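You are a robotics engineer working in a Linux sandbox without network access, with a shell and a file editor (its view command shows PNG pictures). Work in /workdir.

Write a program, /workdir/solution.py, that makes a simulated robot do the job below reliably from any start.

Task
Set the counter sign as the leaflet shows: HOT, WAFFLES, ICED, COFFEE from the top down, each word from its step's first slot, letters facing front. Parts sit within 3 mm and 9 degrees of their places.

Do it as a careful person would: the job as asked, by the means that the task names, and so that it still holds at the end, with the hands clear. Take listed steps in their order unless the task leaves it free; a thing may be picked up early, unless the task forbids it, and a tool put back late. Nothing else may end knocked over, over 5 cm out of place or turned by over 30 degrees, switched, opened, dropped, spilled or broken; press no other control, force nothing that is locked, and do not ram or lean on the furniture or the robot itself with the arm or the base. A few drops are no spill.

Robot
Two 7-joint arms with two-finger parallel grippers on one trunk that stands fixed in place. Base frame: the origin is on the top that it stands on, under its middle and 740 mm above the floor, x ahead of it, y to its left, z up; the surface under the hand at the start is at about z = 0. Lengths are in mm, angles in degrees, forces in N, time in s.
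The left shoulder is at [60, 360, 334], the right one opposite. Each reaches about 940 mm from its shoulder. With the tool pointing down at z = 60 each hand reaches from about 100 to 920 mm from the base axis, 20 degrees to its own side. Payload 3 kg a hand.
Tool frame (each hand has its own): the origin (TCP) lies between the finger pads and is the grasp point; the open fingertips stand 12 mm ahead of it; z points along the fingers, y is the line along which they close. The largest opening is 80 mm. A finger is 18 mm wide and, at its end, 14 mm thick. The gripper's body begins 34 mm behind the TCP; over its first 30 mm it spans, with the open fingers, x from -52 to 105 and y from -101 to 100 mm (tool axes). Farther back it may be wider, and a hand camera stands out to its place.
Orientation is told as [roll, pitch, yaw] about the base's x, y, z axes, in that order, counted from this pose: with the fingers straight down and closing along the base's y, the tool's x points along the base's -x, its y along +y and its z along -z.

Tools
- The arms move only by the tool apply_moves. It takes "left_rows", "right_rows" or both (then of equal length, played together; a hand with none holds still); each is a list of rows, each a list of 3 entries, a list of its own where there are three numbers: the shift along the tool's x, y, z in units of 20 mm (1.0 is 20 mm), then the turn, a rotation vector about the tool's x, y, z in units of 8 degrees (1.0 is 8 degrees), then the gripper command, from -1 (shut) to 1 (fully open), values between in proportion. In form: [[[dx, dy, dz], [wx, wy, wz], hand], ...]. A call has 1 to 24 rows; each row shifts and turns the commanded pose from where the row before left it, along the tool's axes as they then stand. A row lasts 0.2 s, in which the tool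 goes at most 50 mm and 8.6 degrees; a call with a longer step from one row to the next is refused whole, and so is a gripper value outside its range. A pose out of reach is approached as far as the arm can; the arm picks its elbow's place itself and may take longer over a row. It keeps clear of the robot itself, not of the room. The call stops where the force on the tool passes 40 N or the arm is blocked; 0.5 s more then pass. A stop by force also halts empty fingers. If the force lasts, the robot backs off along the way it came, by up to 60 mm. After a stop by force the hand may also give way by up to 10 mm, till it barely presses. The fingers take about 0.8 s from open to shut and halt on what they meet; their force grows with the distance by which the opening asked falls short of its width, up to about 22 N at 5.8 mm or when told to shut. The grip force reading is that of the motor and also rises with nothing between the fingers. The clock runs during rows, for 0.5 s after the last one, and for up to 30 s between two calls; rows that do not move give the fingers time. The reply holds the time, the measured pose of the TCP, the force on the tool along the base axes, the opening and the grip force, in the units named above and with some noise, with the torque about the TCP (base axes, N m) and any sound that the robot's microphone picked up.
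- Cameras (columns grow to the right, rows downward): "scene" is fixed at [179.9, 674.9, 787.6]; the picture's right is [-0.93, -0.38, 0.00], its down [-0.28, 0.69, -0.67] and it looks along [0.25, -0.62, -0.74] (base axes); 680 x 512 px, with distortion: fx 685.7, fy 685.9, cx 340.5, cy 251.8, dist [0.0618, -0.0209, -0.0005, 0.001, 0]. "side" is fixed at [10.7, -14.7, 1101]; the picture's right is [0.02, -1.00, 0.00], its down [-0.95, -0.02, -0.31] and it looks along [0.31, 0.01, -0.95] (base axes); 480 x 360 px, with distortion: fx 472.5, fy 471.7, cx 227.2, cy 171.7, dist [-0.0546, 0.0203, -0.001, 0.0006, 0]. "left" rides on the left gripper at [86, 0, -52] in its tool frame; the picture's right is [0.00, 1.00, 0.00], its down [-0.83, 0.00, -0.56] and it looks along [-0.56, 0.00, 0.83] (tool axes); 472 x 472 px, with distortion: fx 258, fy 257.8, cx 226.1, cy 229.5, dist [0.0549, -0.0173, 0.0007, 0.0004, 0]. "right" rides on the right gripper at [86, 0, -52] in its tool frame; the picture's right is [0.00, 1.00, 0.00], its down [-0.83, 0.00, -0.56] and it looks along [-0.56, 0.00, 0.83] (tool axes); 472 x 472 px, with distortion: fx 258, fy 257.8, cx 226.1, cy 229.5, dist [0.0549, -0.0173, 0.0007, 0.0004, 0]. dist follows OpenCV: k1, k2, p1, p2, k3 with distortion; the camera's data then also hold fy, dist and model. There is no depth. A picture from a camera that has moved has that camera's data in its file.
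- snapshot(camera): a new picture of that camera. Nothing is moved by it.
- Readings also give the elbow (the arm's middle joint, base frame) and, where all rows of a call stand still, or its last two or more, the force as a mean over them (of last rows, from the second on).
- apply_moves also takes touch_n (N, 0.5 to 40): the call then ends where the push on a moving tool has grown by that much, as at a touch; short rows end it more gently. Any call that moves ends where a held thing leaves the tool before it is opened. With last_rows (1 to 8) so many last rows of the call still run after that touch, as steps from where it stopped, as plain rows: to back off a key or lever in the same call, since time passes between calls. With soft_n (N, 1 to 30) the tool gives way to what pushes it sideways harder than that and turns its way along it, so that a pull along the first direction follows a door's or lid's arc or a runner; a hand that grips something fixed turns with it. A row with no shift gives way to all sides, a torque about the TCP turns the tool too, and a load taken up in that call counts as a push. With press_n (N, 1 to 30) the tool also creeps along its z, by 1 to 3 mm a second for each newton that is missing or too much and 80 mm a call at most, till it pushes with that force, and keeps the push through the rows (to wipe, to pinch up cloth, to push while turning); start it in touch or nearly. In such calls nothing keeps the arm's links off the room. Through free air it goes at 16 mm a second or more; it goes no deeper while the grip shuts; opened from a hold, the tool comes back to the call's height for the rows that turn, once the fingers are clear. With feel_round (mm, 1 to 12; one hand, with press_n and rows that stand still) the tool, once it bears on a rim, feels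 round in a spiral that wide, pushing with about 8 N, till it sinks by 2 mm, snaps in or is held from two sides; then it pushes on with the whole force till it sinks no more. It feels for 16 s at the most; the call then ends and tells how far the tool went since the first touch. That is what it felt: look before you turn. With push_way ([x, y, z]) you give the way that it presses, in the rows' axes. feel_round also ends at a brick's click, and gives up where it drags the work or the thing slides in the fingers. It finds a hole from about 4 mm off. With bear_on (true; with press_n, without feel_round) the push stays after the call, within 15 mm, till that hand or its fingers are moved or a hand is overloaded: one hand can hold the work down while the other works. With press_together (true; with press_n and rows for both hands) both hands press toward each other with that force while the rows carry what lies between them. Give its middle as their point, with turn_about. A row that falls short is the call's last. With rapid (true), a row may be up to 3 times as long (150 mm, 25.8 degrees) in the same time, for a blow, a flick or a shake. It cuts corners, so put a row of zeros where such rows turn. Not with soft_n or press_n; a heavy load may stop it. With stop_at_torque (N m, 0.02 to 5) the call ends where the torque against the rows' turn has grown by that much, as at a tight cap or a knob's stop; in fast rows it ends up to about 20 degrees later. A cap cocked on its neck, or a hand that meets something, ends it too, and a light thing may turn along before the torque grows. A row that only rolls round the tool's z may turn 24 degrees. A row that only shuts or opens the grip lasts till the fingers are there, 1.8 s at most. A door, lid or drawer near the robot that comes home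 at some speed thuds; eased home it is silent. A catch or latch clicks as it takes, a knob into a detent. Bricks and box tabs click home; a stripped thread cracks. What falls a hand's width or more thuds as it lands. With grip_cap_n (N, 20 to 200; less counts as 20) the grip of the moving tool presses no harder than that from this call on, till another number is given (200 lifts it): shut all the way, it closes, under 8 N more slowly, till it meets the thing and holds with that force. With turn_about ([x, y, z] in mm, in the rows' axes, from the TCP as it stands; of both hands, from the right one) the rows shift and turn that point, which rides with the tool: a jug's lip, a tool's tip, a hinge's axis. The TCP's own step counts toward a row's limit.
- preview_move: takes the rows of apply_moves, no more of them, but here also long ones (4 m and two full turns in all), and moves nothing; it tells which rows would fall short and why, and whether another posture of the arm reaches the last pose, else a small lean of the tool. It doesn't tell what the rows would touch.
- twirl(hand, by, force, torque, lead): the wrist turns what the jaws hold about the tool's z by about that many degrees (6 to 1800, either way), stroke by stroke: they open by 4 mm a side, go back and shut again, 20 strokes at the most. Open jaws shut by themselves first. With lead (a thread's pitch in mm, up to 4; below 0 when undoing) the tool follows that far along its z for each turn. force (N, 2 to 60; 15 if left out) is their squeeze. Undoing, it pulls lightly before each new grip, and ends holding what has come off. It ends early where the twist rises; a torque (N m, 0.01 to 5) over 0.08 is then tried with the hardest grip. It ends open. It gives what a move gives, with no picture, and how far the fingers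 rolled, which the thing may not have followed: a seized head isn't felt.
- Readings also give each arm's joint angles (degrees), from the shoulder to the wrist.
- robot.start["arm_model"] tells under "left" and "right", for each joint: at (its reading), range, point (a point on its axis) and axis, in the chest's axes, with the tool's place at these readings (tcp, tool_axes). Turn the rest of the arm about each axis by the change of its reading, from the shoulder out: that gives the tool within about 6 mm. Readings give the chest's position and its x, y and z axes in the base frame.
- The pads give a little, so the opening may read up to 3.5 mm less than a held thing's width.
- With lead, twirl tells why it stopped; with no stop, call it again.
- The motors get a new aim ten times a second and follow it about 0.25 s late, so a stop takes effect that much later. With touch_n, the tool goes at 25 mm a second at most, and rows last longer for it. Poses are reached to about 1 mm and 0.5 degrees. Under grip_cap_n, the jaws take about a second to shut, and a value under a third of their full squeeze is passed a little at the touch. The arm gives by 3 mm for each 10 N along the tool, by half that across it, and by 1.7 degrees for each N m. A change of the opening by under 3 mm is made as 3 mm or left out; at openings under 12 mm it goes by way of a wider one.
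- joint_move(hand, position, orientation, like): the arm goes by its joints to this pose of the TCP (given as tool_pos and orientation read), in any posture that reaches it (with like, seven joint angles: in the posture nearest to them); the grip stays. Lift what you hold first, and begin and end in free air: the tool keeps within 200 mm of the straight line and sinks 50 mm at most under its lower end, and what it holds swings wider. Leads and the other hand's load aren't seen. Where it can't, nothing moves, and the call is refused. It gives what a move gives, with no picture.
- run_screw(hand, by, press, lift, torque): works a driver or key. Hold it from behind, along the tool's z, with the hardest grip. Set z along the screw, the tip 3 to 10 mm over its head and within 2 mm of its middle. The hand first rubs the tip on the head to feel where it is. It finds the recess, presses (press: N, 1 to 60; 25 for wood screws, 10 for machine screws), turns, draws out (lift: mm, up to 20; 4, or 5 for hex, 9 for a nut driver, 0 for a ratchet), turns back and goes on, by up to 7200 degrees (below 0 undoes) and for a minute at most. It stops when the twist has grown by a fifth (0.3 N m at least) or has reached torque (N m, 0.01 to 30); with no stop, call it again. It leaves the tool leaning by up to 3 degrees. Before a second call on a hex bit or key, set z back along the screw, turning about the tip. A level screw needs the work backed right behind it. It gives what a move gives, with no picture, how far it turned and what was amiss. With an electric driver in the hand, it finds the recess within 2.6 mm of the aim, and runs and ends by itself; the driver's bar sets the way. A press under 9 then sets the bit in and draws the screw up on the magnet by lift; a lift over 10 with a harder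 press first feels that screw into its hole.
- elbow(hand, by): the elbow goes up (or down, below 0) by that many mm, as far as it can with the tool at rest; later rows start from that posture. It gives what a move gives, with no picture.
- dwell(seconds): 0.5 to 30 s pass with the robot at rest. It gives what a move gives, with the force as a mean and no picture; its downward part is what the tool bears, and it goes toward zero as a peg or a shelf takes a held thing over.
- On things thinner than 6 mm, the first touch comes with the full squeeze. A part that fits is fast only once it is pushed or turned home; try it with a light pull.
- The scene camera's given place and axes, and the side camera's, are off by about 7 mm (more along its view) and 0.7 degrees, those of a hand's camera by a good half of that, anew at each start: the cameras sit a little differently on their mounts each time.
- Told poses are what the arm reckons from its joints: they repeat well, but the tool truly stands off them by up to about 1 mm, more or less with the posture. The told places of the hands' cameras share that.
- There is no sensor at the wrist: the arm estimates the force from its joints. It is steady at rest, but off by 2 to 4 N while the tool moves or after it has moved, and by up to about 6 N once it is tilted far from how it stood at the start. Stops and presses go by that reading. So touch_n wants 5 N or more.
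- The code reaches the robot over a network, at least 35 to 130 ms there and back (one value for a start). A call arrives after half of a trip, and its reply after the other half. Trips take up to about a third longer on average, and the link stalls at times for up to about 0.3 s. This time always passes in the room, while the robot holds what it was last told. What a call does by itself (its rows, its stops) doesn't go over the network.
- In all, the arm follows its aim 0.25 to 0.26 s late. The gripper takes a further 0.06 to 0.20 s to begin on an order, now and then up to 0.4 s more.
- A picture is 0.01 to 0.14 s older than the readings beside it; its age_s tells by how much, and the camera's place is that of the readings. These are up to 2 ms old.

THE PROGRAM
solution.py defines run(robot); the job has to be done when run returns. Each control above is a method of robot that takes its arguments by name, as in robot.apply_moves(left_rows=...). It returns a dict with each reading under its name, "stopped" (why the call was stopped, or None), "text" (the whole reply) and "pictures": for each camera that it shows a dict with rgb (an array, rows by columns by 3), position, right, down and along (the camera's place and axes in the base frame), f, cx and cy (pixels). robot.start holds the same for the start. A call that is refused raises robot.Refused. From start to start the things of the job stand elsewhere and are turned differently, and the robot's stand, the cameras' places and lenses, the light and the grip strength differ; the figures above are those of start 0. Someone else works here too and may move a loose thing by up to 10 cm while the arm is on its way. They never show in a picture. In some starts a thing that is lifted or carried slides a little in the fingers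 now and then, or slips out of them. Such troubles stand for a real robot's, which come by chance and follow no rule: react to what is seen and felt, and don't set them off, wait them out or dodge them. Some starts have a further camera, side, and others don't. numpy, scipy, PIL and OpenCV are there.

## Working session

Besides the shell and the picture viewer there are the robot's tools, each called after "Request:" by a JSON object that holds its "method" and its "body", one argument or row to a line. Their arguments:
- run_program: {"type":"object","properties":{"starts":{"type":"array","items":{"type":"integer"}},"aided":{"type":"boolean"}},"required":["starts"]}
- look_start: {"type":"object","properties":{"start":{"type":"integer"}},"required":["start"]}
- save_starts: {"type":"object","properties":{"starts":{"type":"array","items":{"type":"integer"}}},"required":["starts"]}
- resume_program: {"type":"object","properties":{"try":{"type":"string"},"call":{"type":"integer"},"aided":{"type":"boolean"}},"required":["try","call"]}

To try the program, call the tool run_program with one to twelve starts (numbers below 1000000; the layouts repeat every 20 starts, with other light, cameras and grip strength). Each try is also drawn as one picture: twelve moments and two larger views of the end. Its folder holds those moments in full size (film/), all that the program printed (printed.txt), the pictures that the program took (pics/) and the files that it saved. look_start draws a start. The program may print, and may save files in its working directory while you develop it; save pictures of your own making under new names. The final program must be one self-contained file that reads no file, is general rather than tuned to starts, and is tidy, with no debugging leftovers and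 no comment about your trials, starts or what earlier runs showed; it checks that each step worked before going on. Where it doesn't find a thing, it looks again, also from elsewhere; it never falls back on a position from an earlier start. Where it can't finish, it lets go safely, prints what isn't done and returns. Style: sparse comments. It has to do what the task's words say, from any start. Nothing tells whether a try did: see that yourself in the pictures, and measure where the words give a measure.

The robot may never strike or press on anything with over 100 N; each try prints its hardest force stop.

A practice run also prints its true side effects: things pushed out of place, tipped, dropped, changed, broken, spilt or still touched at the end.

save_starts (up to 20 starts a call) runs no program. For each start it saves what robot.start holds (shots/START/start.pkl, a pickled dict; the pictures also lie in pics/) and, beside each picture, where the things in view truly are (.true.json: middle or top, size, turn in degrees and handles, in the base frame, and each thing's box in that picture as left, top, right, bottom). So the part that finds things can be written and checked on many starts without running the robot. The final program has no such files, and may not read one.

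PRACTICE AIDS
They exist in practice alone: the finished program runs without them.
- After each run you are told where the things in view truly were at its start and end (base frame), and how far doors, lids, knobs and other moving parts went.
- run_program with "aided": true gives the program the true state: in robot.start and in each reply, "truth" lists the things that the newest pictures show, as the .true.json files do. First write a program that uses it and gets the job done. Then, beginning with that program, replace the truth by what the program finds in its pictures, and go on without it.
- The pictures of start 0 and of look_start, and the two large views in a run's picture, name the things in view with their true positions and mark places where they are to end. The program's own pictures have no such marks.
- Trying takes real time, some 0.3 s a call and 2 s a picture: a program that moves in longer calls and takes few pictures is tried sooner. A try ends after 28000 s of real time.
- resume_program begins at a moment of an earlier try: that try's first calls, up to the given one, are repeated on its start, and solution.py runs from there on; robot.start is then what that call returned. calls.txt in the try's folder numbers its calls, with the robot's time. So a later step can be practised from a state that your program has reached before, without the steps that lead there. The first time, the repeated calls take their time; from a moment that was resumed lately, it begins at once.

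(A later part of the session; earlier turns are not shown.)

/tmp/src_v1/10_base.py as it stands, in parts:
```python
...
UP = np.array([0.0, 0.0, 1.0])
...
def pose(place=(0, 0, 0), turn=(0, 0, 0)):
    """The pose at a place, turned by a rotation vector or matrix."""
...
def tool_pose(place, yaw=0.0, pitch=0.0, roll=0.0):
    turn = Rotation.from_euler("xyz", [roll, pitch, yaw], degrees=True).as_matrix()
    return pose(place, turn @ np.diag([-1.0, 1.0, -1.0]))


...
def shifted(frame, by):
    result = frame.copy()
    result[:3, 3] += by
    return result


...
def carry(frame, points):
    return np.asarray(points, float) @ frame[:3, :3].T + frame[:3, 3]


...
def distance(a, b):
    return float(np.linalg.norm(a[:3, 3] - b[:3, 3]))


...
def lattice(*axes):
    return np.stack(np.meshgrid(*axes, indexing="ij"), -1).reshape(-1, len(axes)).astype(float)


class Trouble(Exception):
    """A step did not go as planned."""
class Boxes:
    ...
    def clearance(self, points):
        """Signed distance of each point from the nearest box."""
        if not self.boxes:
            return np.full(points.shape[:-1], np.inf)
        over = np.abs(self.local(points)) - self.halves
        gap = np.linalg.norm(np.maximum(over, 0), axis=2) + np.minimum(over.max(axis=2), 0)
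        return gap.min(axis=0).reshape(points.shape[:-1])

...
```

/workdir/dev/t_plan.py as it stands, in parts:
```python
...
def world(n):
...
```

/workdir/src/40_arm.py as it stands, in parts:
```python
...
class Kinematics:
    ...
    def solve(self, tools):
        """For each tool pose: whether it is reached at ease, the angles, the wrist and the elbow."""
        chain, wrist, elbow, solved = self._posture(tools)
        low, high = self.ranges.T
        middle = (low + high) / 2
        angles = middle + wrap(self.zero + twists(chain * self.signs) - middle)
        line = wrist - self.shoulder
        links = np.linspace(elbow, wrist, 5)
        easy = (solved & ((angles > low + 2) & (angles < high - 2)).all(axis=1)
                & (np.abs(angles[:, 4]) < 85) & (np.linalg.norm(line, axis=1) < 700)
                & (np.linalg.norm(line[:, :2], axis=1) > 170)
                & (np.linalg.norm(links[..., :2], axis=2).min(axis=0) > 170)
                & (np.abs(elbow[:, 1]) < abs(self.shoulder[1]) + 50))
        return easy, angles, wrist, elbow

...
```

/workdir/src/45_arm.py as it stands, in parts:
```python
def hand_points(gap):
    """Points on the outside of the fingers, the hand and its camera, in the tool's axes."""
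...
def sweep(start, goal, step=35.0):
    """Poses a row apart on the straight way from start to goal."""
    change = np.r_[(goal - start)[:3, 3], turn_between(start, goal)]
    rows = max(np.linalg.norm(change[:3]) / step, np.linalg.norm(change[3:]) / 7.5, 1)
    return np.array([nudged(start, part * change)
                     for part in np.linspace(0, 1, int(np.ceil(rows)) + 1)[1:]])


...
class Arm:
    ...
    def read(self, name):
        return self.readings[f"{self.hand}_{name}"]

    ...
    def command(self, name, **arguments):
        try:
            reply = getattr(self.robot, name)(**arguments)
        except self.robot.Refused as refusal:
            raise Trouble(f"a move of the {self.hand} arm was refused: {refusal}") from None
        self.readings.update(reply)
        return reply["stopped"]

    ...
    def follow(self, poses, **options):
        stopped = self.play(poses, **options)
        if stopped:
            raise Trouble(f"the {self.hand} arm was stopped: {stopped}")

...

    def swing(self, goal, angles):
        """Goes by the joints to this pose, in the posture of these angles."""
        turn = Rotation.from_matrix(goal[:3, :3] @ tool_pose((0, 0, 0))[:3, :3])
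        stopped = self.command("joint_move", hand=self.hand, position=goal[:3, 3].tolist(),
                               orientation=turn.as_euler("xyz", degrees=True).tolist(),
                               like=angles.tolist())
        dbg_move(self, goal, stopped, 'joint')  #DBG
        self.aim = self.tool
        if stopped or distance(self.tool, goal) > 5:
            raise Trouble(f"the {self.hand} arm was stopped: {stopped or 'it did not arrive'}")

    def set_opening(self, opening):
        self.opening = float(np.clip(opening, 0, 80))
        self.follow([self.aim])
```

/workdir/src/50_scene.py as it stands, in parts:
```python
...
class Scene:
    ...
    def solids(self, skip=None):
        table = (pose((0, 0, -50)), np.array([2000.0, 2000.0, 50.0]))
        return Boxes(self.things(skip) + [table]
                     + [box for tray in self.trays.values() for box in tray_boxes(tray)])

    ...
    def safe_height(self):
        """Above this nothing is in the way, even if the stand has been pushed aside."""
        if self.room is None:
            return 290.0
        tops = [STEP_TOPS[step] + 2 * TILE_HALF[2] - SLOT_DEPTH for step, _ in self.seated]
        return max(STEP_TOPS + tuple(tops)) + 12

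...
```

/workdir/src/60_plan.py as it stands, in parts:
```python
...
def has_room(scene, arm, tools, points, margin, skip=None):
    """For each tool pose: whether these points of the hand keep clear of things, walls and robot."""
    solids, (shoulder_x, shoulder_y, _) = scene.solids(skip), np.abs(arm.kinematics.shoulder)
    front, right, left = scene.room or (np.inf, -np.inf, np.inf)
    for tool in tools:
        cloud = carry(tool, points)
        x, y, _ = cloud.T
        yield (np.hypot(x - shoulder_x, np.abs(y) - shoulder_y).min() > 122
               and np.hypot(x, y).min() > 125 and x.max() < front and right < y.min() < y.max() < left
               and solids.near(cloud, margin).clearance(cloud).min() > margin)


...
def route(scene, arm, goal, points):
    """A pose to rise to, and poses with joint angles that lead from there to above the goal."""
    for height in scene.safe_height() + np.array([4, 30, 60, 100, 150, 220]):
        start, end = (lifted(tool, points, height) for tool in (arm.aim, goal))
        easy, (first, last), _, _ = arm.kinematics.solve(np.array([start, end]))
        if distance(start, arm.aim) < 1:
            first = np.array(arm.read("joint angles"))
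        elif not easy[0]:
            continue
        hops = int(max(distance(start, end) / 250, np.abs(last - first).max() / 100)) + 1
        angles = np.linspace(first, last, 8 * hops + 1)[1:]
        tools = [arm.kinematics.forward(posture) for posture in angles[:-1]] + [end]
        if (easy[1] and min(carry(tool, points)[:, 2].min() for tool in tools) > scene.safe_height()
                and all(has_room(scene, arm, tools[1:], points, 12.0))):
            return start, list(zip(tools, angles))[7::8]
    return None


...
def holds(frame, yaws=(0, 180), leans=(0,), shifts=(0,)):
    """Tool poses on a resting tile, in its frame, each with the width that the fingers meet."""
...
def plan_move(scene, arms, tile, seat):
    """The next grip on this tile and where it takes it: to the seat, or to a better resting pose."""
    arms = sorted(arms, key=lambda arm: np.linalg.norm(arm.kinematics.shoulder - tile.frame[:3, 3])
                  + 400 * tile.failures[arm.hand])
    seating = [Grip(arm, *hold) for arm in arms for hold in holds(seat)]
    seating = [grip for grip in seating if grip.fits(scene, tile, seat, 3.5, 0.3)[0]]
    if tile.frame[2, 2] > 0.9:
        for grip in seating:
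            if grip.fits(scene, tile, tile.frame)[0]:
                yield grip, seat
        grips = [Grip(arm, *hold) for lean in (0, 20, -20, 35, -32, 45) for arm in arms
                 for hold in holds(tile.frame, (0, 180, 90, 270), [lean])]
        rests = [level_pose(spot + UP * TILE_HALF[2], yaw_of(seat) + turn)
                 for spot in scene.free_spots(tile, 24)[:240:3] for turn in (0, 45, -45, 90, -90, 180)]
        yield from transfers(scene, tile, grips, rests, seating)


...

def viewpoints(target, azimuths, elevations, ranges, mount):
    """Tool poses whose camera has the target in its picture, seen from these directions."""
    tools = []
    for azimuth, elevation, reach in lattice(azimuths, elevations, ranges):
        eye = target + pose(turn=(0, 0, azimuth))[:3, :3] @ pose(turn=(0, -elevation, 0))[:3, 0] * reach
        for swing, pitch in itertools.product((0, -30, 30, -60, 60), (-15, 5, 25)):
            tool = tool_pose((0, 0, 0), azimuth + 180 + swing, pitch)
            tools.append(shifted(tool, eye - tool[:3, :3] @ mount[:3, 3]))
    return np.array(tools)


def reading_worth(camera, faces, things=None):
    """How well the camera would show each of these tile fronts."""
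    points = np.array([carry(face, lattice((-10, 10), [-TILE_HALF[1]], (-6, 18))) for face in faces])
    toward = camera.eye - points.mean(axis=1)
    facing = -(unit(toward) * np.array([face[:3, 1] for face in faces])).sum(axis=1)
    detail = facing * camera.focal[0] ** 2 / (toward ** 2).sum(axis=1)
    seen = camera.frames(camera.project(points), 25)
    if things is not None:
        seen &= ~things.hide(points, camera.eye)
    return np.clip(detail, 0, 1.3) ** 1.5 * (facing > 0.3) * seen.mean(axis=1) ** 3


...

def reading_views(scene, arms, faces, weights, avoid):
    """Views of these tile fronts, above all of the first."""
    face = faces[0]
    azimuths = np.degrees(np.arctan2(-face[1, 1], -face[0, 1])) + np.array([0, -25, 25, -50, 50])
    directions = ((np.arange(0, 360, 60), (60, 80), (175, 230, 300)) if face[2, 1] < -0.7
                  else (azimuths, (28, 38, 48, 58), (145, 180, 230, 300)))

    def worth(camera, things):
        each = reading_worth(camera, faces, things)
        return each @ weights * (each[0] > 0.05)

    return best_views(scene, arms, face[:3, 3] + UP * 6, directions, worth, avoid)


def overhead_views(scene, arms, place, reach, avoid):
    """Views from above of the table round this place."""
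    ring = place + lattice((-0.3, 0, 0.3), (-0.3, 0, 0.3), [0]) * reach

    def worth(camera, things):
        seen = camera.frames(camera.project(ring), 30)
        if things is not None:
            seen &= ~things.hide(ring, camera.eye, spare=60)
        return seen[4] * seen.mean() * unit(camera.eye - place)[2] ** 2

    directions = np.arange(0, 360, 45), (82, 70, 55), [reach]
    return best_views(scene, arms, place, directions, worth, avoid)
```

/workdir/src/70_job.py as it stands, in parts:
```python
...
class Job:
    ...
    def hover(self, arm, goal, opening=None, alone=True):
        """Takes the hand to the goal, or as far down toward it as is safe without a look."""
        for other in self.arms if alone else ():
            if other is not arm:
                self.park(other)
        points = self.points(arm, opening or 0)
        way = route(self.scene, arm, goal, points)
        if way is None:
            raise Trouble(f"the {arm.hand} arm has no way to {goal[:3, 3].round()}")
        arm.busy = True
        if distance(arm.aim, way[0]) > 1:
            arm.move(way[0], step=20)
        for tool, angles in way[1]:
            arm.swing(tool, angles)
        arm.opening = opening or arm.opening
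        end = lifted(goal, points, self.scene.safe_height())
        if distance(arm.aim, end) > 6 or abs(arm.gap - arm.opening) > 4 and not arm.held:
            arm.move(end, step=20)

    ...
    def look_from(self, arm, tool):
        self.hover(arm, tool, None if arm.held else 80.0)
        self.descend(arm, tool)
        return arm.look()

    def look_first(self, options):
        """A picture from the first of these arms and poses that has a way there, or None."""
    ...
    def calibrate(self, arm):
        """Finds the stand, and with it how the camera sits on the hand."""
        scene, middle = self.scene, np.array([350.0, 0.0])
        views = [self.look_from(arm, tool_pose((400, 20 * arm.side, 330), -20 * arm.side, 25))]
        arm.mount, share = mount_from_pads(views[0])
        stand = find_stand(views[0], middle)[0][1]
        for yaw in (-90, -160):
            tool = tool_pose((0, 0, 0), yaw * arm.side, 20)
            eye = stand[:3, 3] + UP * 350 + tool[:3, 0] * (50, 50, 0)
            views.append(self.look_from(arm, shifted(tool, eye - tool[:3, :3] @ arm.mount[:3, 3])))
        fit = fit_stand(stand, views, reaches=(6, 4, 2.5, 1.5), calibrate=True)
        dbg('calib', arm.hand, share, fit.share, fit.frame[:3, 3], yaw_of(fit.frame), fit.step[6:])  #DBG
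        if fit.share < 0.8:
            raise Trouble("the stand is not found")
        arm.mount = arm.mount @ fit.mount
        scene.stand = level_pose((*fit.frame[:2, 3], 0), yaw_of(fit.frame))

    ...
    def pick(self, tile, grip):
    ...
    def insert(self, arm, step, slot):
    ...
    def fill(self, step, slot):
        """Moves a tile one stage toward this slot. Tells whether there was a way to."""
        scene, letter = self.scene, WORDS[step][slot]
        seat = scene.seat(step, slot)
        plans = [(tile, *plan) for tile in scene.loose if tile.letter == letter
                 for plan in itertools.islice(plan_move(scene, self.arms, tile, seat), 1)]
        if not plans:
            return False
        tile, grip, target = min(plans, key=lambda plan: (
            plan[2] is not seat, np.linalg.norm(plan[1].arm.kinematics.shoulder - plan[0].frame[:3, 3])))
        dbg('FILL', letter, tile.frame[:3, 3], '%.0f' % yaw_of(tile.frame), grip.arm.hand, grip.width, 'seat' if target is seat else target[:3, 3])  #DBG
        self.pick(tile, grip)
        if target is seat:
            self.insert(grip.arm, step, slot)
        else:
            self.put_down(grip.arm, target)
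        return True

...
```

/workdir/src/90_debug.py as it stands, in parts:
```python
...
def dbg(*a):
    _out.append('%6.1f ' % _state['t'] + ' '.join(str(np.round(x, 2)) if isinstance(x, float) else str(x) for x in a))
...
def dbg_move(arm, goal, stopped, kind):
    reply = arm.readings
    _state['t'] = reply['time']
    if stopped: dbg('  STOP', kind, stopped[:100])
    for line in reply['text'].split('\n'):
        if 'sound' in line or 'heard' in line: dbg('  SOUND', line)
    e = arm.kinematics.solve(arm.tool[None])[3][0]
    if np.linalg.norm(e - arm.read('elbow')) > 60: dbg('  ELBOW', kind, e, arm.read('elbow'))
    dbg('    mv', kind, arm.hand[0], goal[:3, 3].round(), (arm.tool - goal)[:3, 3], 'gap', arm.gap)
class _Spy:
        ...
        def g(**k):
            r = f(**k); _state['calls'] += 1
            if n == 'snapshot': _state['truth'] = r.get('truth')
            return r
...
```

```bash
cd /workdir && ./lg 017_start41 "RES|PV|EXC|Trouble" 360 | cut -c8-
```

```text
PV left hand would fall short: row 23, 24 (row 23: joint 4 at its end (1 is at the shoulder); short by 6.0 mm and 0.0 degrees; another posture of the arm reaches the last pose)
PV every row is in reach
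PV left hand would fall short: row 18, 19, 20, 21, 22, 23, 24 (row 18: the arm would meet the robot's body; short by 8.0 mm and 0.0 degrees; no clear posture reaches the last pose from here; it does with the tool turned by [-15.0, 0.0, 0.0] degrees about the base axes)
PV left hand would fall short: row 10, 11, 12, 13, 14, 15, 16, 17, 18, 19, 20, 21, 22, 23, 24 (row 10: the arm would meet the robot's body; short by 7.0 mm and 0.0 degrees; no clear posture reaches the last pose from here)
PV left hand would fall short: row 8, 9, 10, 11, 12, 13, 14, 15, 16, 17, 18, 19, 20, 21, 22, 23, 24 (row 8: the arm would meet the robot's body; short by 7.0 mm and 0.0 degrees; no clear posture reaches the last pose from here)
RES -90 63 175:146/135/263   -       -       -       -       -       -       -     205:230/ 97/142 253:298/ 99/159 265:347/104/158
PV left hand would fall short: row 17, 18, 19, 20, 21, 22, 23, 24 (row 17: joint 4 at its end (1 is at the shoulder); short by 5.0 mm and 0.0 degrees; another posture of the arm reaches the last pose)
PV left hand would fall short: row 16, 17, 18, 19, 20, 21, 22, 23, 24 (row 16: the arm would meet the other arm; short by 5.0 mm and 0.0 degrees; no clear posture reaches the last pose from here)
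PV left hand would fall short: row 11, 12, 13, 14, 15, 16, 17, 18, 19, 20, 21, 22, 23, 24 (row 11: the arm would meet the other arm; short by 6.0 mm and 0.0 degrees; no clear posture reaches the last pose from here)
RES -90 130 211:167/162/273   -       -       -       -       -       -       -       -     217:271/ 67/142 247:335/ 86/149
PV left hand would fall short: row 22, 23, 24 (row 22: joint 2, 4 at its end (1 is at the shoulder); short by 7.0 mm and 0.0 degrees; no clear posture reaches the last pose from here; it does with the tool turned by [0.0, 15.0, 0.0] degrees about the base axes)
PV left hand would fall short: row 18, 19, 20, 21, 22, 23, 24 (row 18: the arm would meet the other arm; short by 8.0 mm and 0.0 degrees; no clear posture reaches the last pose from here; it does with the tool turned by [0.0, 30.0, 0.0] degrees about the base axes)
PV left hand would fall short: row 15, 16, 17, 18, 19, 20, 21, 22, 23, 24 (row 15: the arm would meet the other arm; short by 4.0 mm and 0.0 degrees; no clear posture reaches the last pose from here)
PV left hand would fall short: row 12, 13, 14, 15, 16, 17, 18, 19, 20, 21, 22, 23, 24 (row 12: the arm would meet the other arm; short by 6.0 mm and 0.0 degrees; no clear posture reaches the last pose from here)
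RES -90 200 181:149/139/264   -       -       -       -       -       -       -     205:230/ 97/142 223:275/ 72/145 241:331/ 80/146
PV left hand would fall short: row 7, 8, 9, 10, 11, 12, 13, 14, 15, 16, 17, 18, 19, 20, 21, 22, 23, 24 (row 7: the arm would meet the robot's body; short by 7.0 mm and 0.0 degrees; no clear posture reaches the last pose from here)
RES 0 63 175:144/142/263   -       -       -       -       -       -       -     205:234/ 95/142 265:313/ 99/164 271:358/ 97/160
PV left hand would fall short: row 24 (row 24: the arm would meet the robot's body; short by 6.0 mm and 0.0 degrees; no clear posture reaches the last pose from here; it does with the tool turned by [-15.0, 0.0, 0.0] degrees about the base axes)
PV left hand would fall short: row 10, 11, 12, 13, 14, 15, 16, 17, 18, 19, 20, 21, 22, 23, 24 (row 10: the arm would meet the other arm; short by 6.0 mm and 0.0 degrees; no clear posture reaches the last pose from here)
RES 0 130 211:162/167/273   -       -       -       -       -       -       -     169:208/ 85/123 217:277/ 59/142 253:346/ 79/151
PV left hand would fall short: row 18, 21, 22, 23, 24 (row 18: the arm would meet the other arm; short by 5.0 mm and 0.0 degrees; no clear posture reaches the last pose from here; it does with the tool turned by [-30.0, 0.0, 0.0] degrees about the base axes)
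PV left hand would fall short: row 12, 15, 16, 17, 18, 19, 20, 21, 22, 23, 24 (row 12: the arm would meet the other arm; short by 5.0 mm and 0.0 degrees; no clear posture reaches the last pose from here)
RES 0 200 181:146/146/264   -       -       -       -       -       -       -       -     205:269/ 51/137 241:338/ 67/146
PV left hand would fall short: row 14, 15, 16, 17, 18, 19, 20, 21, 22, 23, 24 (row 14: joint 4 at its end (1 is at the shoulder); short by 11.0 mm and 0.0 degrees; no clear posture reaches the last pose from here)
RES own -90 0 51 288.0 False [  0.   2.  -0. 183.   0.  -5. -90.] 127.0 159.0 left hand would fall short: row 14, 15, 16, 17, 18, 19, 20, 21, 22, 23, 24 (row 14: joint 4 at its end (1 is a
PV left hand would fall short: row 11, 12, 13, 14, 15, 16, 17, 18, 19, 20, 21, 22, 23, 24 (row 11: joint 4 at its end (1 is at the shoulder); short by 12.0 mm and 0.0 degrees; no clear posture reaches the last pose from here)
RES own -90 0 124 324.0 False [  0. -22.  -0. 180.   0.  22. -90.] 163.0 176.0 left hand would fall short: row 11, 12, 13, 14, 15, 16, 17, 18, 19, 20, 21, 22, 23, 24 (row 11: joint 4 at its
PV left hand would fall short: row 11, 12, 13, 14, 15, 16, 17, 18, 19, 20, 21, 22, 23, 24 (row 11: the arm would meet the robot's body; short by 6.0 mm and 0.0 degrees; no clear posture reaches the last pose from here)
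RES own -90 0 200 324.0 False [  0. -42.  -0. 178.   0.  44. -90.] 163.0 191.0 left hand would fall short: row 11, 12, 13, 14, 15, 16, 17, 18, 19, 20, 21, 22, 23, 24 (row 11: the arm would 
RES own 0 0 51 288.0 False [  0.   2.  -0. 183.   0.  -5.   0.] 114.0 159.0 left hand would fall short: row 14, 15, 16, 17, 18, 19, 20, 21, 22, 23, 24 (row 14: joint 4 at its end (1 is a
RES own 0 0 124 324.0 False [  0. -22.  -0. 180.   0.  22.   0.] 150.0 176.0 left hand would fall short: row 11, 12, 13, 14, 15, 16, 17, 18, 19, 20, 21, 22, 23, 24 (row 11: joint 4 at its
RES own 0 0 200 324.0 False [  0. -42.  -0. 178.   0.  44.   0.] 150.0 191.0 left hand would fall short: row 11, 12, 13, 14, 15, 16, 17, 18, 19, 20, 21, 22, 23, 24 (row 11: the arm would 
PV left hand would fall short: row 18, 19, 20, 21, 22, 23, 24 (row 18: joint 4 at its end (1 is at the shoulder); short by 10.0 mm and 0.0 degrees; no clear posture reaches the last pose from here)
RES own 0 30 51 240.0 False [  0.   1.  -0. 173.   0.  36.   0.] 116.0 216.0 left hand would fall short: row 18, 19, 20, 21, 22, 23, 24 (row 18: joint 4 at its end (1 is at the shoulder);
PV left hand would fall short: row 19, 20, 21, 22, 23, 24 (row 19: the arm would meet the robot's body; short by 5.0 mm and 0.0 degrees; no clear posture reaches the last pose from here)
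RES own 0 30 124 228.0 False [  0. -23.  -0. 177.   0.  56.   0.] 105.0 196.0 left hand would fall short: row 19, 20, 21, 22, 23, 24 (row 19: the arm would meet the robot's body; short by 
PV left hand would fall short: row 19, 20, 21, 22, 23, 24 (row 19: joint 4 at its end (1 is at the shoulder); short by 11.0 mm and 0.0 degrees; no clear posture reaches the last pose from here; it does with the tool turned by [-18.0, 21.0, 11.0] degrees about the base axes)
RES own 0 30 200 228.0 False [  0. -40.  -0. 174.   0.  76.   0.] 105.0 215.0 left hand would fall short: row 19, 20, 21, 22, 23, 24 (row 19: joint 4 at its end (1 is at the shoulder); sho
RES own 0 -30 51 336.0 False [  0.  34.  -0. 180.   0. -64.   0.] 128.0 176.0 left hand would fall short: row 10, 11, 12, 13, 14, 15, 16, 17, 18, 19, 20, 21, 22, 23, 24 (row 10: the arm wo
PV left hand would fall short: row 12, 13, 14, 15, 16, 17, 18, 19, 20, 21, 22, 23, 24 (row 12: joint 4, 5 at its end (1 is at the shoulder); short by 7.0 mm and 0.0 degrees; no clear posture reaches the last pose from here)
RES own 0 -30 124 312.0 False [  0.  -2.  -0. 194.   0. -42.   0.] 104.0 104.0 left hand would fall short: row 12, 13, 14, 15, 16, 17, 18, 19, 20, 21, 22, 23, 24 (row 12: joint 4, 5 at its 
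PV left hand would fall short: row 4, 5, 6, 12, 13, 14, 15, 16, 17, 18, 19, 20, 21, 22, 23, 24 (row 4: the arm would meet the robot's body; short by 3.0 mm and 0.0 degrees; no clear posture reaches the last pose from here)
RES own 0 -30 200 408.0 False [ -0. -25.  -0. 182.  -0.  -7.   0.] 200.0 168.0 left hand would fall short: row 4, 5, 6, 12, 13, 14, 15, 16, 17, 18, 19, 20, 21, 22, 23, 24 (row 4: the arm wo
```

```bash
cd /workdir && python3 - <<'EOF'
p='src/40_arm.py'; s=open(p).read()
s=s.replace("min(axis=0) > 170)","min(axis=0) > 125)")
s=s.replace("(angles > low + 2) & (angles < high - 2)","(angles > low + 1) & (angles < high - 1)")
open(p,'w').write(s)
p='src/60_plan.py'; s=open(p).read()
s=s.replace("shoulder_y).min() > 122","shoulder_y).min() > 106").replace("np.hypot(x, y).min() > 125","np.hypot(x, y).min() > 85")
open(p,'w').write(s)
EOF
cd dev && python3 t_plan.py
```

```text
0 15 0.7s [260 309]r26/0
1 15 1.1s [350 450]l14/20 [253 410]l26/35 [ 254 -297]l26/0
2 15 0.4s 
3 15 1.3s [ 247 -317]l26/0 [ 344 -410]r14/20 [ 245 -377]l26/0
4 15 0.8s [272 401]r14/20
5 15 1.2s [ 368 -453]r14/0 [ 268 -423]l14/20 [ 468 -363]r14/0
6 15 1.6s [ 263 -316]l26/0 [242 299]r26/0 [ 263 -376]l26/0 [ 463 -316]r26/0
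7 15 1.7s [ 211 -318]l26/20 [239 307]r26/0 [ 313 -406]r26/20 [ 213 -378]l26/20 [ 210 -258]l26/0
8 15 0.8s [ 252 -323]l26/0
9 15 1.7s [ 255 -333]l26/0 [ 352 -426]r14/20 [ 253 -393]l26/0 [430 216]l14/0
10 15 0.7s [ 468 -313]r26/0
11 15 0.4s 
12 15 0.5s [274 410]r14/20
13 15 1.3s [ 235 -318]l26/0 [242 318]r26/0 [ 331 -412]r14/20 [ 232 -378]l26/0
14 15 2.7s [ 218 -313]l26/0 [229 303]r26/0 [ 318 -403]r26/20 [ 218 -373]l26/0 [ 379 -364]r14/0 [ 218 -253]l26/0 [ 418 -373]r26/0
15 15 1.9s [ 254 -312]l26/0 [262 317]r26/0 [ 355 -401]r14/20 [ 255 -372]l26/0
16 15 4.2s [ 218 -313]l26/0 NONE[189. 307.] [ 318 -403]r26/20 [ 218 -373]l26/20 [ 418 -313]r26/0 [ 218 -253]l26/0
17 15 1.1s 
18 15 0.5s 
19 15 0.7s [263 395]r26/0
```

```bash
cd /workdir/dev && cat > /tmp/t.py <<'EOF'
import sys; sys.path.insert(0,'/workdir/dev')
from t_plan import *
s,arms=world(16)
t=[t for t in s.loose if abs(t.frame[0,3]-189)<2 and t.frame[1,3]>300][0]
for arm in arms:
  for yaw in (0,180,90,270):
    for lean in (0,20,-20,35,-32,45,55,-45):
        h,w=holds(t.frame,[yaw],[lean])[0]; g=t.frame@h; out=[]
        for z in (g[2,3],g[2,3]+60,200):
            g2=g.copy(); g2[2,3]=z; e,q,wr,el=arm.kinematics.solve(g2[None]); c=carry(g2,hand_points(w+8))
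            out.append((e[0],q[0,3],np.hypot(c[:,0]-60,np.abs(c[:,1])-360).min(),s.solids(t).clearance(c).min(),np.linalg.norm(np.linspace(el,wr,5)[...,:2],axis=2).min(),q[0,4]))
        o=np.array(out,float)
        if o[:,2].min()>85 and o[:,1].max()<180 and o[:,3].min()>0: print(arm.hand,yaw,lean,o[:,0],o[:,1].max().round(),o[:,2].min().round(),o[:,3].min().round(),o[:,4].min().round(),np.abs(o[:,5]).max().round())
EOF
python3 /tmp/t.py
```

```text
left 90 45 [1. 1. 1.] 173.0 101.0 14.0 364.0 13.0
left 90 55 [1. 1. 1.] 166.0 117.0 3.0 366.0 11.0
right 90 45 [1. 1. 1.] 81.0 101.0 14.0 185.0 44.0
right 90 55 [1. 1. 1.] 77.0 117.0 3.0 198.0 50.0
right 270 0 [1. 1. 1.] 96.0 86.0 34.0 127.0 0.0
right 270 -20 [1. 1. 1.] 91.0 103.0 14.0 153.0 25.0
```

```bash
cd /workdir && python3 - <<'EOF'
p='src/45_arm.py'; s=open(p).read()
a=s.index('    def swing('); b=s.index('    def set_opening(')
s=s[:a]+'''    def swing(self, way, angles):
        """Goes along these poses by the joints, so that the elbow stays up, and ends at these angles."""
        goal = way[-1]
        turn = Rotation.from_matrix(goal[:3, :3] @ tool_pose((0, 0, 0))[:3, :3])
        try:
            stopped = self.command("joint_move", hand=self.hand, position=goal[:3, 3].tolist(),
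                                   orientation=turn.as_euler("xyz", degrees=True).tolist(),
                                   like=angles.tolist())
        except Trouble:  # rows may go closer to the robot itself
            dbg('  ROWS instead')  #DBG
            return self.follow(np.concatenate([sweep(a, b) for a, b in zip([self.aim, *way], way)]))
        dbg_move(self, goal, stopped, 'joint')  #DBG
        if stopped or distance(self.tool, goal) > 5:
            self.aim = self.tool
            raise Trouble(f"the {self.hand} arm was stopped: {stopped or 'it did not arrive'}")
        self.aim = goal

'''+s[b:]
open(p,'w').write(s)

p='src/60_plan.py'; s=open(p).read()
s=s.replace("return start, list(zip(tools, angles))[7::8]","return start, [(tools[i:i + 8], angles[i + 7]) for i in range(0, len(tools), 8)]")
s=s.replace("for lean in (0, 20, -20, 35, -32, 45) for","for lean in (0, 20, -20, 35, -32, 45, 52, 58) for")
a=s.index('def viewpoints('); b=s.index('def reading_worth(')
s=s[:a]+'''def viewpoints(target, azimuths, elevations, heights, mount):
    """Tool poses at these heights whose camera sees the target from these directions."""
    tools = []
    for azimuth, swing, pitch in lattice(azimuths, (0, -30, 30, -60, 60), (-15, 5, 25)):
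        tool = tool_pose((0, 0, 0), azimuth + 180 + swing, pitch)
        base = target - tool[:3, :3] @ mount[:3, 3]
        for elevation, height in lattice(elevations, heights):
            ray = pose(turn=(0, 0, azimuth))[:3, :3] @ pose(turn=(0, -elevation, 0))[:3, 0]
            tools.append(shifted(tool, base + ray * (height - base[2]) / ray[2]))
    return np.array(tools)


'''+s[b:]
s=s.replace('''def reading_views(scene, arms, faces, weights, avoid):
    """Views of these tile fronts, above all of the first."""
    face = faces[0]
''','''def reading_views(scene, arms, faces, weights, avoid):
    """Views of these tile fronts, above all of the first; closer ones once others have failed."""
    face = faces[0]
    heights = scene.safe_height() + 22 + np.array((0, 50) if len(avoid) < 3 else (-55, -25, 0, 50))
''')
s=s.replace('''    directions = ((np.arange(0, 360, 60), (60, 80), (175, 230, 300)) if face[2, 1] < -0.7
                  else (azimuths, (28, 38, 48, 58), (145, 180, 230, 300)))
''','''    directions = ((np.arange(0, 360, 60), (60, 80), heights) if face[2, 1] < -0.7
                  else (azimuths, (30, 37, 44, 52, 60), heights))
''')
s=s.replace("directions = np.arange(0, 360, 45), (82, 70, 55), [reach]","directions = np.arange(0, 360, 45), (82, 70, 55), [place[2] + reach - 85]")
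open(p,'w').write(s)

p='src/50_scene.py'; s=open(p).read()
s=s.replace("return 290.0","return 230.0")
open(p,'w').write(s)

p='src/70_job.py'; s=open(p).read()
s=s.replace('''        for tool, angles in way[1]:
            arm.swing(tool, angles)''','''        for hop in way[1]:
            arm.swing(*hop)''')
s=s.replace('''        for yaw in (-90, -160):
            tool = tool_pose((0, 0, 0), yaw * arm.side, 20)
            eye = stand[:3, 3] + UP * 350 + tool[:3, 0] * (50, 50, 0)
            views.append(self.look_from(arm, shifted(tool, eye - tool[:3, :3] @ arm.mount[:3, 3])))
''','''        for yaw in (-90, -160):
            tools = []
            for turn, out, pitch in itertools.product((0, 20, 40), (0, 50), (20, 5)):
                tool = tool_pose((0, 0, 0), (yaw + turn) * arm.side, pitch)
                eye = stand[:3, 3] + (out, 0, 350) + tool[:3, 0] * (50, 50, 0)
                tools.append(shifted(tool, eye - tool[:3, :3] @ arm.mount[:3, 3]))
            views.append(self.look_first((arm, tool) for tool in tools))
        views = [view for view in views if view]
''')
s=s.replace('''        self.pick(tile, grip)
''','''        try:
            self.pick(tile, grip)
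        except Trouble:
            tile.failures[grip.arm.hand] += 1
            raise
''')
open(p,'w').write(s)
p='src/90_debug.py'; s=open(p).read()
s=s.replace("> 60: dbg('  ELBOW'","> 45: dbg('  ELBOW'")
open(p,'w').write(s)
EOF
./build.sh; nproc
```

```text
1599 solution.py
2
```

Request:
{"method": "run_program", "body": {
  "starts": [41,42,43,44,46,47,48,49],
  "aided": true
}}

```text
start 41: the program ran to its end; ended at 867 s after 607 calls; force stops 0; side effects: none; picture: runs/018_start41/film.png
truly, at the start (base frame, mm): sign stand middle [368.0, 62.0, 64.0], turned -90.0 degrees; letter c tile middle [266.0, 290.0, 26.0], turned -84.0 degrees; letter o tile middle [252.0, -237.0, 26.0], turned -88.0 degrees; letter f tile middle [350.0, 450.0, 26.0], turned -84.0 degrees; letter f tile middle [253.0, 410.0, 26.0], turned -84.0 degrees; letter e tile middle [458.0, 371.0, 26.0], turned -84.0 degrees; letter e tile middle [355.0, -324.0, 26.0], turned -88.0 degrees; letter i tile middle [254.0, -297.0, 26.0], turned -88.0 degrees; letter c tile middle [349.0, -144.0, 26.0], turned -88.0 degrees; letter e tile middle [452.0, -231.0, 26.0], turned -88.0 degrees; letter d tile middle [464.0, 311.0, 26.0], turned -84.0 degrees; letter w tile middle [314.0, 331.0, 26.0], turned 85.0 degrees; letter a tile middle [250.0, -177.0, 26.0], turned -88.0 degrees; letter f tile middle [450.0, -171.0, 26.0], turned -88.0 degrees; letter f tile middle [454.0, -291.0, 26.0], turned -88.0 degrees; letter l tile middle [368.0, 271.0, 26.0], turned -84.0 degrees
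truly, at the end (base frame, mm): sign stand middle [417.0, 47.0, 64.0], turned -90.0 degrees; letter c tile middle [393.0, 109.0, 72.0], turned -90.0 degrees; letter o tile middle [485.0, 109.0, 140.0], turned -90.0 degrees; letter f tile middle [440.0, 48.0, 106.0], turned -89.0 degrees; letter f tile middle [440.0, 79.0, 106.0], turned -90.0 degrees; letter e tile middle [348.0, -15.0, 38.0], turned -89.0 degrees; letter e tile middle [440.0, -15.0, 106.0], turned -90.0 degrees; letter i tile middle [393.0, 140.0, 72.0], turned -89.0 degrees; letter c tile middle [347.0, 141.0, 38.0], turned -90.0 degrees; letter e tile middle [394.0, 78.0, 72.0], turned -90.0 degrees; letter d tile middle [394.0, 48.0, 72.0], turned -90.0 degrees; letter w tile middle [439.0, 141.0, 106.0], turned -90.0 degrees; letter a tile middle [440.0, 110.0, 106.0], turned -89.0 degrees; letter f tile middle [348.0, 47.0, 38.0], turned -90.0 degrees; letter f tile middle [348.0, 79.0, 38.0], turned -90.0 degrees; letter l tile middle [440.0, 16.0, 106.0], turned -90.0 degrees
 867.3 END seated 20 calls 601 real 489 cpu 31 sounds 0 troubles 4 feel 0

start 42: the program ran to its end; ended at 841 s after 558 calls; force stops 0; side effects: none; picture: runs/018_start42/film.png
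truly, at the start (base frame, mm): sign stand middle [358.0, -37.0, 64.0], turned -93.0 degrees; letter c tile middle [267.0, 200.0, 26.0], turned -91.0 degrees; letter o tile middle [268.0, -313.0, 26.0], turned -90.0 degrees; letter f tile middle [370.0, 348.0, 26.0], turned -91.0 degrees; letter f tile middle [269.0, 320.0, 26.0], turned -91.0 degrees; letter e tile middle [468.0, 257.0, 26.0], turned -91.0 degrees; letter e tile middle [368.0, -403.0, 26.0], turned -90.0 degrees; letter i tile middle [268.0, -373.0, 26.0], turned -90.0 degrees; letter c tile middle [368.0, -223.0, 26.0], turned -90.0 degrees; letter e tile middle [441.0, -289.0, 26.0], turned 89.0 degrees; letter d tile middle [467.0, 197.0, 26.0], turned -91.0 degrees; letter w tile middle [314.0, 213.0, 26.0], turned 168.0 degrees; letter a tile middle [268.0, -253.0, 26.0], turned -90.0 degrees; letter f tile middle [437.0, -331.0, 26.0], turned 103.0 degrees; letter f tile middle [468.0, -373.0, 26.0], turned -90.0 degrees; letter l tile middle [367.0, 168.0, 26.0], turned -91.0 degrees
truly, at the end (base frame, mm): sign stand middle [360.0, -37.0, 64.0], turned -94.0 degrees; letter c tile middle [342.0, 27.0, 72.0], turned -94.0 degrees; letter o tile middle [434.0, 20.0, 140.0], turned -94.0 degrees; letter f tile middle [294.0, -1.0, 38.0], turned -94.0 degrees; letter f tile middle [385.0, -8.0, 106.0], turned -94.0 degrees; letter e tile middle [339.0, -4.0, 72.0], turned -95.0 degrees; letter e tile middle [289.0, -62.0, 38.0], turned -94.0 degrees; letter i tile middle [344.0, 58.0, 72.0], turned -94.0 degrees; letter c tile middle [298.0, 61.0, 38.0], turned -94.0 degrees; letter e tile middle [287.0, -94.0, 38.0], turned -94.0 degrees; letter d tile middle [337.0, -35.0, 72.0],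 turned -94.0 degrees; letter w tile middle [390.0, 54.0, 106.0], turned -94.0 degrees; letter a tile middle [387.0, 23.0, 106.0], turned -94.0 degrees; letter f tile middle [291.0, -32.0, 38.0], turned -94.0 degrees; letter f tile middle [383.0, -39.0, 106.0], turned -94.0 degrees; letter l tile middle [381.0, -69.0, 106.0], turned -95.0 degrees
 840.6 END seated 20 calls 556 real 478 cpu 27 sounds 0 troubles 2 feel 4

start 43: the program ran to its end; ended at 754 s after 528 calls; force stops 0; side effects: none; picture: runs/018_start43/film.png
truly, at the start (base frame, mm): sign stand middle [366.0, -43.0, 64.0], turned -89.0 degrees; letter c tile middle [277.0, 193.0, 26.0], turned -91.0 degrees; letter o tile middle [247.0, -317.0, 26.0], turned -92.0 degrees; letter f tile middle [379.0, 341.0, 26.0], turned -91.0 degrees; letter f tile middle [279.0, 313.0, 26.0], turned -91.0 degrees; letter e tile middle [478.0, 250.0, 26.0], turned -91.0 degrees; letter e tile middle [344.0, -410.0, 26.0], turned -92.0 degrees; letter i tile middle [245.0, -377.0, 26.0], turned -92.0 degrees; letter c tile middle [350.0, -231.0, 26.0], turned -92.0 degrees; letter e tile middle [447.0, -324.0, 26.0], turned -92.0 degrees; letter d tile middle [477.0, 190.0, 26.0], turned -91.0 degrees; letter w tile middle [414.0, 280.0, 26.0], turned -132.0 degrees; letter a tile middle [249.0, -257.0, 26.0], turned -92.0 degrees; letter f tile middle [449.0, -264.0, 26.0], turned -92.0 degrees; letter f tile middle [445.0, -384.0, 26.0], turned -92.0 degrees; letter l tile middle [377.0, 161.0, 26.0], turned -91.0 degrees
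truly, at the end (base frame, mm): sign stand middle [366.0, -43.0, 64.0], turned -89.0 degrees; letter c tile middle [341.0, 18.0, 72.0], turned -89.0 degrees; letter o tile middle [433.0, 21.0, 140.0], turned -89.0 degrees; letter f tile middle [296.0, -14.0, 38.0], turned -88.0 degrees; letter f tile middle [389.0, -42.0, 106.0], turned -89.0 degrees; letter e tile middle [342.0, -12.0, 72.0], turned -88.0 degrees; letter e tile middle [390.0, -105.0, 106.0], turned -88.0 degrees; letter i tile middle [340.0, 50.0, 72.0], turned -88.0 degrees; letter c tile middle [294.0, 49.0, 38.0], turned -88.0 degrees; letter e tile middle [299.0, -106.0, 38.0], turned -89.0 degrees; letter d tile middle [343.0, -43.0, 72.0], turned -89.0 degrees; letter w tile middle [386.0, 51.0, 106.0], turned -89.0 degrees; letter a tile middle [387.0, 20.0, 106.0], turned -88.0 degrees; letter f tile middle [387.0, -11.0, 106.0], turned -89.0 degrees; letter f tile middle [297.0, -45.0, 38.0], turned -88.0 degrees; letter l tile middle [390.0, -74.0, 106.0], turned -89.0 degrees
 753.5 END seated 20 calls 525 real 425 cpu 26 sounds 0 troubles 0 feel 0

start 44: the program ran to its end; ended at 864 s after 590 calls; force stops 0; side effects: none; picture: runs/018_start44/film.png
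truly, at the start (base frame, mm): sign stand middle [343.0, 68.0, 64.0], turned 7.0 degrees; letter c tile middle [279.0, 282.0, 26.0], turned -87.0 degrees; letter o tile middle [263.0, -219.0, 26.0], turned -89.0 degrees; letter f tile middle [370.0, 437.0, 26.0], turned -87.0 degrees; letter f tile middle [272.0, 402.0, 26.0], turned -87.0 degrees; letter e tile middle [475.0, 353.0, 26.0], turned -87.0 degrees; letter e tile middle [365.0, -307.0, 26.0], turned -89.0 degrees; letter i tile middle [264.0, -279.0, 26.0], turned -89.0 degrees; letter c tile middle [361.0, -127.0, 26.0], turned -89.0 degrees; letter e tile middle [463.0, -214.0, 26.0], turned -89.0 degrees; letter d tile middle [478.0, 293.0, 26.0], turned -87.0 degrees; letter w tile middle [315.0, 371.0, 26.0], turned -129.0 degrees; letter a tile middle [262.0, -159.0, 26.0], turned -89.0 degrees; letter f tile middle [461.0, -154.0, 26.0], turned -89.0 degrees; letter f tile middle [464.0, -274.0, 26.0], turned -89.0 degrees; letter l tile middle [380.0, 258.0, 26.0], turned -87.0 degrees
truly, at the end (base frame, mm): sign stand middle [342.0, 71.0, 64.0], turned 6.0 degrees; letter c tile middle [283.0, 41.0, 72.0], turned 6.0 degrees; letter o tile middle [273.0, 133.0, 140.0], turned 6.0 degrees; letter f tile middle [318.0, -2.0, 38.0], turned 6.0 degrees; letter f tile middle [339.0, 93.0, 106.0], turned 6.0 degrees; letter e tile middle [313.0, 44.0, 72.0], turned 6.0 degrees; letter e tile middle [380.0, 5.0, 38.0], turned 7.0 degrees; letter i tile middle [252.0, 38.0, 72.0], turned 7.0 degrees; letter c tile middle [257.0, -8.0, 38.0], turned 6.0 degrees; letter e tile middle [401.0, 100.0, 106.0], turned 6.0 degrees; letter d tile middle [345.0, 47.0, 72.0], turned 6.0 degrees; letter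 w tile middle [248.0, 84.0, 106.0], turned 6.0 degrees; letter a tile middle [278.0, 87.0, 106.0], turned 6.0 degrees; letter f tile middle [309.0, 90.0, 106.0], turned 6.0 degrees; letter f tile middle [349.0, 2.0, 38.0], turned 6.0 degrees; letter l tile middle [371.0, 97.0, 106.0], turned 6.0 degrees
 863.8 END seated 20 calls 588 real 496 cpu 29 sounds 0 troubles 3 feel 3

start 46: the program ran to its end; ended at 876 s after 571 calls; force stops 0; side effects: none; picture: runs/018_start46/film.png
truly, at the start (base frame, mm): sign stand middle [329.0, -43.0, 64.0], turned -88.0 degrees; letter c tile middle [247.0, 179.0, 26.0], turned -88.0 degrees; letter o tile middle [263.0, -316.0, 26.0], turned -90.0 degrees; letter f tile middle [341.0, 333.0, 26.0], turned -88.0 degrees; letter f tile middle [242.0, 299.0, 26.0], turned -88.0 degrees; letter e tile middle [444.0, 247.0, 26.0], turned -88.0 degrees; letter e tile middle [363.0, -406.0, 26.0], turned -90.0 degrees; letter i tile middle [263.0, -376.0, 26.0], turned -90.0 degrees; letter c tile middle [363.0, -226.0, 26.0], turned -90.0 degrees; letter e tile middle [463.0, -316.0, 26.0], turned -90.0 degrees; letter d tile middle [447.0, 187.0, 26.0], turned -88.0 degrees; letter w tile middle [284.0, 263.0, 26.0], turned -76.0 degrees; letter a tile middle [263.0, -256.0, 26.0], turned -90.0 degrees; letter f tile middle [431.0, -311.0, 26.0], turned 176.0 degrees; letter f tile middle [463.0, -376.0, 26.0], turned -90.0 degrees; letter l tile middle [348.0, 153.0, 26.0], turned -88.0 degrees
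truly, at the end (base frame, mm): sign stand middle [330.0, -43.0, 64.0], turned -89.0 degrees; letter c tile middle [306.0, 19.0, 72.0], turned -89.0 degrees; letter o tile middle [398.0, 21.0, 140.0], turned -89.0 degrees; letter f tile middle [260.0, -44.0, 38.0], turned -89.0 degrees; letter f tile middle [353.0, -42.0, 106.0], turned -89.0 degrees; letter e tile middle [262.0, -106.0, 38.0], turned -89.0 degrees; letter e tile middle [261.0, -75.0, 38.0], turned -89.0 degrees; letter i tile middle [305.0, 50.0, 72.0], turned -89.0 degrees; letter c tile middle [258.0, 49.0, 38.0], turned -89.0 degrees; letter e tile middle [354.0, -104.0, 106.0], turned -89.0 degrees; letter d tile middle [307.0, -43.0, 72.0], turned -89.0 degrees; letter w tile middle [351.0, 51.0, 106.0], turned -89.0 degrees; letter a tile middle [352.0, 20.0, 106.0], turned -89.0 degrees; letter f tile middle [260.0, -14.0, 38.0], turned -89.0 degrees; letter f tile middle [352.0, -12.0, 106.0], turned -89.0 degrees; letter l tile middle [353.0, -74.0, 106.0], turned -89.0 degrees
 876.1 END seated 20 calls 569 real 488 cpu 30 sounds 0 troubles 0 feel 2

start 47: the program ran to its end; ended at 864 s after 566 calls; force stops 0; side effects: none; picture: runs/018_start47/film.png
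truly, at the start (base frame, mm): sign stand middle [318.0, -38.0, 64.0], turned -90.0 degrees; letter c tile middle [254.0, 188.0, 26.0], turned -83.0 degrees; letter o tile middle [211.0, -318.0, 26.0], turned -89.0 degrees; letter f tile middle [335.0, 349.0, 26.0], turned -83.0 degrees; letter f tile middle [239.0, 307.0, 26.0], turned -83.0 degrees; letter e tile middle [445.0, 272.0, 26.0], turned -83.0 degrees; letter e tile middle [313.0, -406.0, 26.0], turned -89.0 degrees; letter i tile middle [213.0, -378.0, 26.0], turned -89.0 degrees; letter c tile middle [310.0, -226.0, 26.0], turned -89.0 degrees; letter e tile middle [411.0, -314.0, 26.0], turned -89.0 degrees; letter d tile middle [453.0, 213.0, 26.0], turned -83.0 degrees; letter w tile middle [372.0, 252.0, 26.0], turned 90.0 degrees; letter a tile middle [210.0, -258.0, 26.0], turned -89.0 degrees; letter f tile middle [410.0, -254.0, 26.0], turned -89.0 degrees; letter f tile middle [412.0, -374.0, 26.0], turned -89.0 degrees; letter l tile middle [357.0, 170.0, 26.0], turned -83.0 degrees
truly, at the end (base frame, mm): sign stand middle [320.0, -38.0, 64.0], turned -90.0 degrees; letter c tile middle [250.0, 55.0, 38.0], turned -88.0 degrees; letter o tile middle [258.0, -311.0, 26.0], turned -45.0 degrees; letter f tile middle [342.0, -8.0, 106.0], turned -90.0 degrees; letter f tile middle [343.0, -38.0, 106.0], turned -90.0 degrees; letter e tile middle [251.0, -101.0, 38.0], turned -90.0 degrees; letter e tile middle [343.0, -100.0, 106.0], turned -90.0 degrees; letter i tile middle [296.0, 54.0, 72.0], turned -90.0 degrees; letter c tile middle [297.0, 23.0, 72.0], turned -90.0 degrees; letter e tile middle [250.0, -69.0, 38.0], turned -90.0 degrees; letter d tile middle [297.0, -39.0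, 72.0], turned -90.0 degrees; letter w tile middle [342.0, 54.0, 106.0], turned -89.0 degrees; letter a tile middle [343.0, 23.0, 106.0], turned -90.0 degrees; letter f tile middle [250.0, -38.0, 38.0], turned -90.0 degrees; letter f tile middle [251.0, -7.0, 38.0], turned -90.0 degrees; letter l tile middle [343.0, -70.0, 106.0], turned -90.0 degrees
 864.3 END seated 18 calls 559 real 495 cpu 33 sounds 0 troubles 12 feel 1

start 48: the program ran to its end; ended at 702 s after 485 calls; force stops 0; side effects: none; picture: runs/018_start48/film.png
truly, at the start (base frame, mm): sign stand middle [361.0, 11.0, 64.0], turned -90.0 degrees; letter c tile middle [286.0, 240.0, 26.0], turned -94.0 degrees; letter o tile middle [257.0, -263.0, 26.0], turned -95.0 degrees; letter f tile middle [395.0, 383.0, 26.0], turned -94.0 degrees; letter f tile middle [294.0, 359.0, 26.0], turned -94.0 degrees; letter e tile middle [489.0, 287.0, 26.0], turned -94.0 degrees; letter e tile middle [349.0, -362.0, 26.0], turned -95.0 degrees; letter i tile middle [252.0, -323.0, 26.0], turned -95.0 degrees; letter c tile middle [364.0, -182.0, 26.0], turned -95.0 degrees; letter e tile middle [456.0, -280.0, 26.0], turned -95.0 degrees; letter d tile middle [486.0, 227.0, 26.0], turned -94.0 degrees; letter w tile middle [349.0, 347.0, 26.0], turned 60.0 degrees; letter a tile middle [262.0, -204.0, 26.0], turned -95.0 degrees; letter f tile middle [461.0, -221.0, 26.0], turned -95.0 degrees; letter f tile middle [451.0, -340.0, 26.0], turned -95.0 degrees; letter l tile middle [384.0, 203.0, 26.0], turned -94.0 degrees
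truly, at the end (base frame, mm): sign stand middle [362.0, 11.0, 64.0], turned -91.0 degrees; letter c tile middle [340.0, 73.0, 72.0], turned -90.0 degrees; letter o tile middle [432.0, 72.0, 140.0], turned -91.0 degrees; letter f tile middle [293.0, 44.0, 38.0], turned -90.0 degrees; letter f tile middle [385.0, 11.0, 106.0], turned -91.0 degrees; letter e tile middle [340.0, 43.0, 72.0], turned -90.0 degrees; letter e tile middle [385.0, -51.0, 106.0], turned -90.0 degrees; letter i tile middle [340.0, 105.0, 72.0], turned -91.0 degrees; letter c tile middle [294.0, 105.0, 38.0], turned -91.0 degrees; letter e tile middle [292.0, -50.0, 38.0], turned -91.0 degrees; letter d tile middle [339.0, 12.0, 72.0], turned -90.0 degrees; letter w tile middle [386.0, 105.0, 106.0], turned -91.0 degrees; letter a tile middle [386.0, 73.0, 106.0], turned -90.0 degrees; letter f tile middle [385.0, 42.0, 106.0], turned -91.0 degrees; letter f tile middle [292.0, 13.0, 38.0], turned -91.0 degrees; letter l tile middle [385.0, -20.0, 106.0], turned -91.0 degrees
 701.7 END seated 20 calls 484 real 399 cpu 23 sounds 0 troubles 0 feel 0

start 49: the program ran to its end; ended at 971 s after 622 calls; force stops 0; side effects: none; picture: runs/018_start49/film.png
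truly, at the start (base frame, mm): sign stand middle [350.0, -41.0, 64.0], turned -89.0 degrees; letter c tile middle [269.0, 176.0, 26.0], turned -90.0 degrees; letter o tile middle [255.0, -333.0, 26.0], turned -92.0 degrees; letter f tile middle [370.0, 326.0, 26.0], turned -90.0 degrees; letter f tile middle [270.0, 296.0, 26.0], turned -90.0 degrees; letter e tile middle [469.0, 235.0, 26.0], turned -90.0 degrees; letter e tile middle [352.0, -426.0, 26.0], turned -92.0 degrees; letter i tile middle [253.0, -393.0, 26.0], turned -92.0 degrees; letter c tile middle [358.0, -246.0, 26.0], turned -92.0 degrees; letter e tile middle [428.0, -324.0, 26.0], turned -34.0 degrees; letter d tile middle [469.0, 175.0, 26.0], turned -90.0 degrees; letter w tile middle [430.0, 216.0, 26.0], turned 106.0 degrees; letter a tile middle [257.0, -273.0, 26.0], turned -92.0 degrees; letter f tile middle [487.0, -295.0, 26.0], turned -92.0 degrees; letter f tile middle [453.0, -400.0, 26.0], turned -92.0 degrees; letter l tile middle [369.0, 146.0, 26.0], turned -90.0 degrees
truly, at the end (base frame, mm): sign stand middle [351.0, -41.0, 64.0], turned -89.0 degrees; letter c tile middle [326.0, 21.0, 72.0], turned -89.0 degrees; letter o tile middle [419.0, 23.0, 140.0], turned -89.0 degrees; letter f tile middle [281.0, -10.0, 38.0], turned -89.0 degrees; letter f tile middle [373.0, -9.0, 106.0], turned -89.0 degrees; letter e tile middle [283.0, -104.0, 38.0], turned -89.0 degrees; letter e tile middle [374.0, -102.0, 106.0], turned -89.0 degrees; letter i tile middle [326.0, 52.0, 72.0], turned -89.0 degrees; letter c tile middle [280.0, 51.0, 38.0], turned -88.0 degrees; letter e tile middle [283.0, -73.0, 38.0], turned -89.0 degrees; letter d tile middle [328.0, -42.0,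 72.0], turned -89.0 degrees; letter w tile middle [372.0, 53.0, 106.0], turned -89.0 degrees; letter a tile middle [373.0, 22.0, 106.0], turned -89.0 degrees; letter f tile middle [373.0, -40.0, 106.0], turned -89.0 degrees; letter f tile middle [282.0, -42.0, 38.0], turned -89.0 degrees; letter l tile middle [374.0, -71.0, 106.0], turned -89.0 degrees
 970.5 END seated 20 calls 620 real 530 cpu 31 sounds 0 troubles 1 feel 2
```

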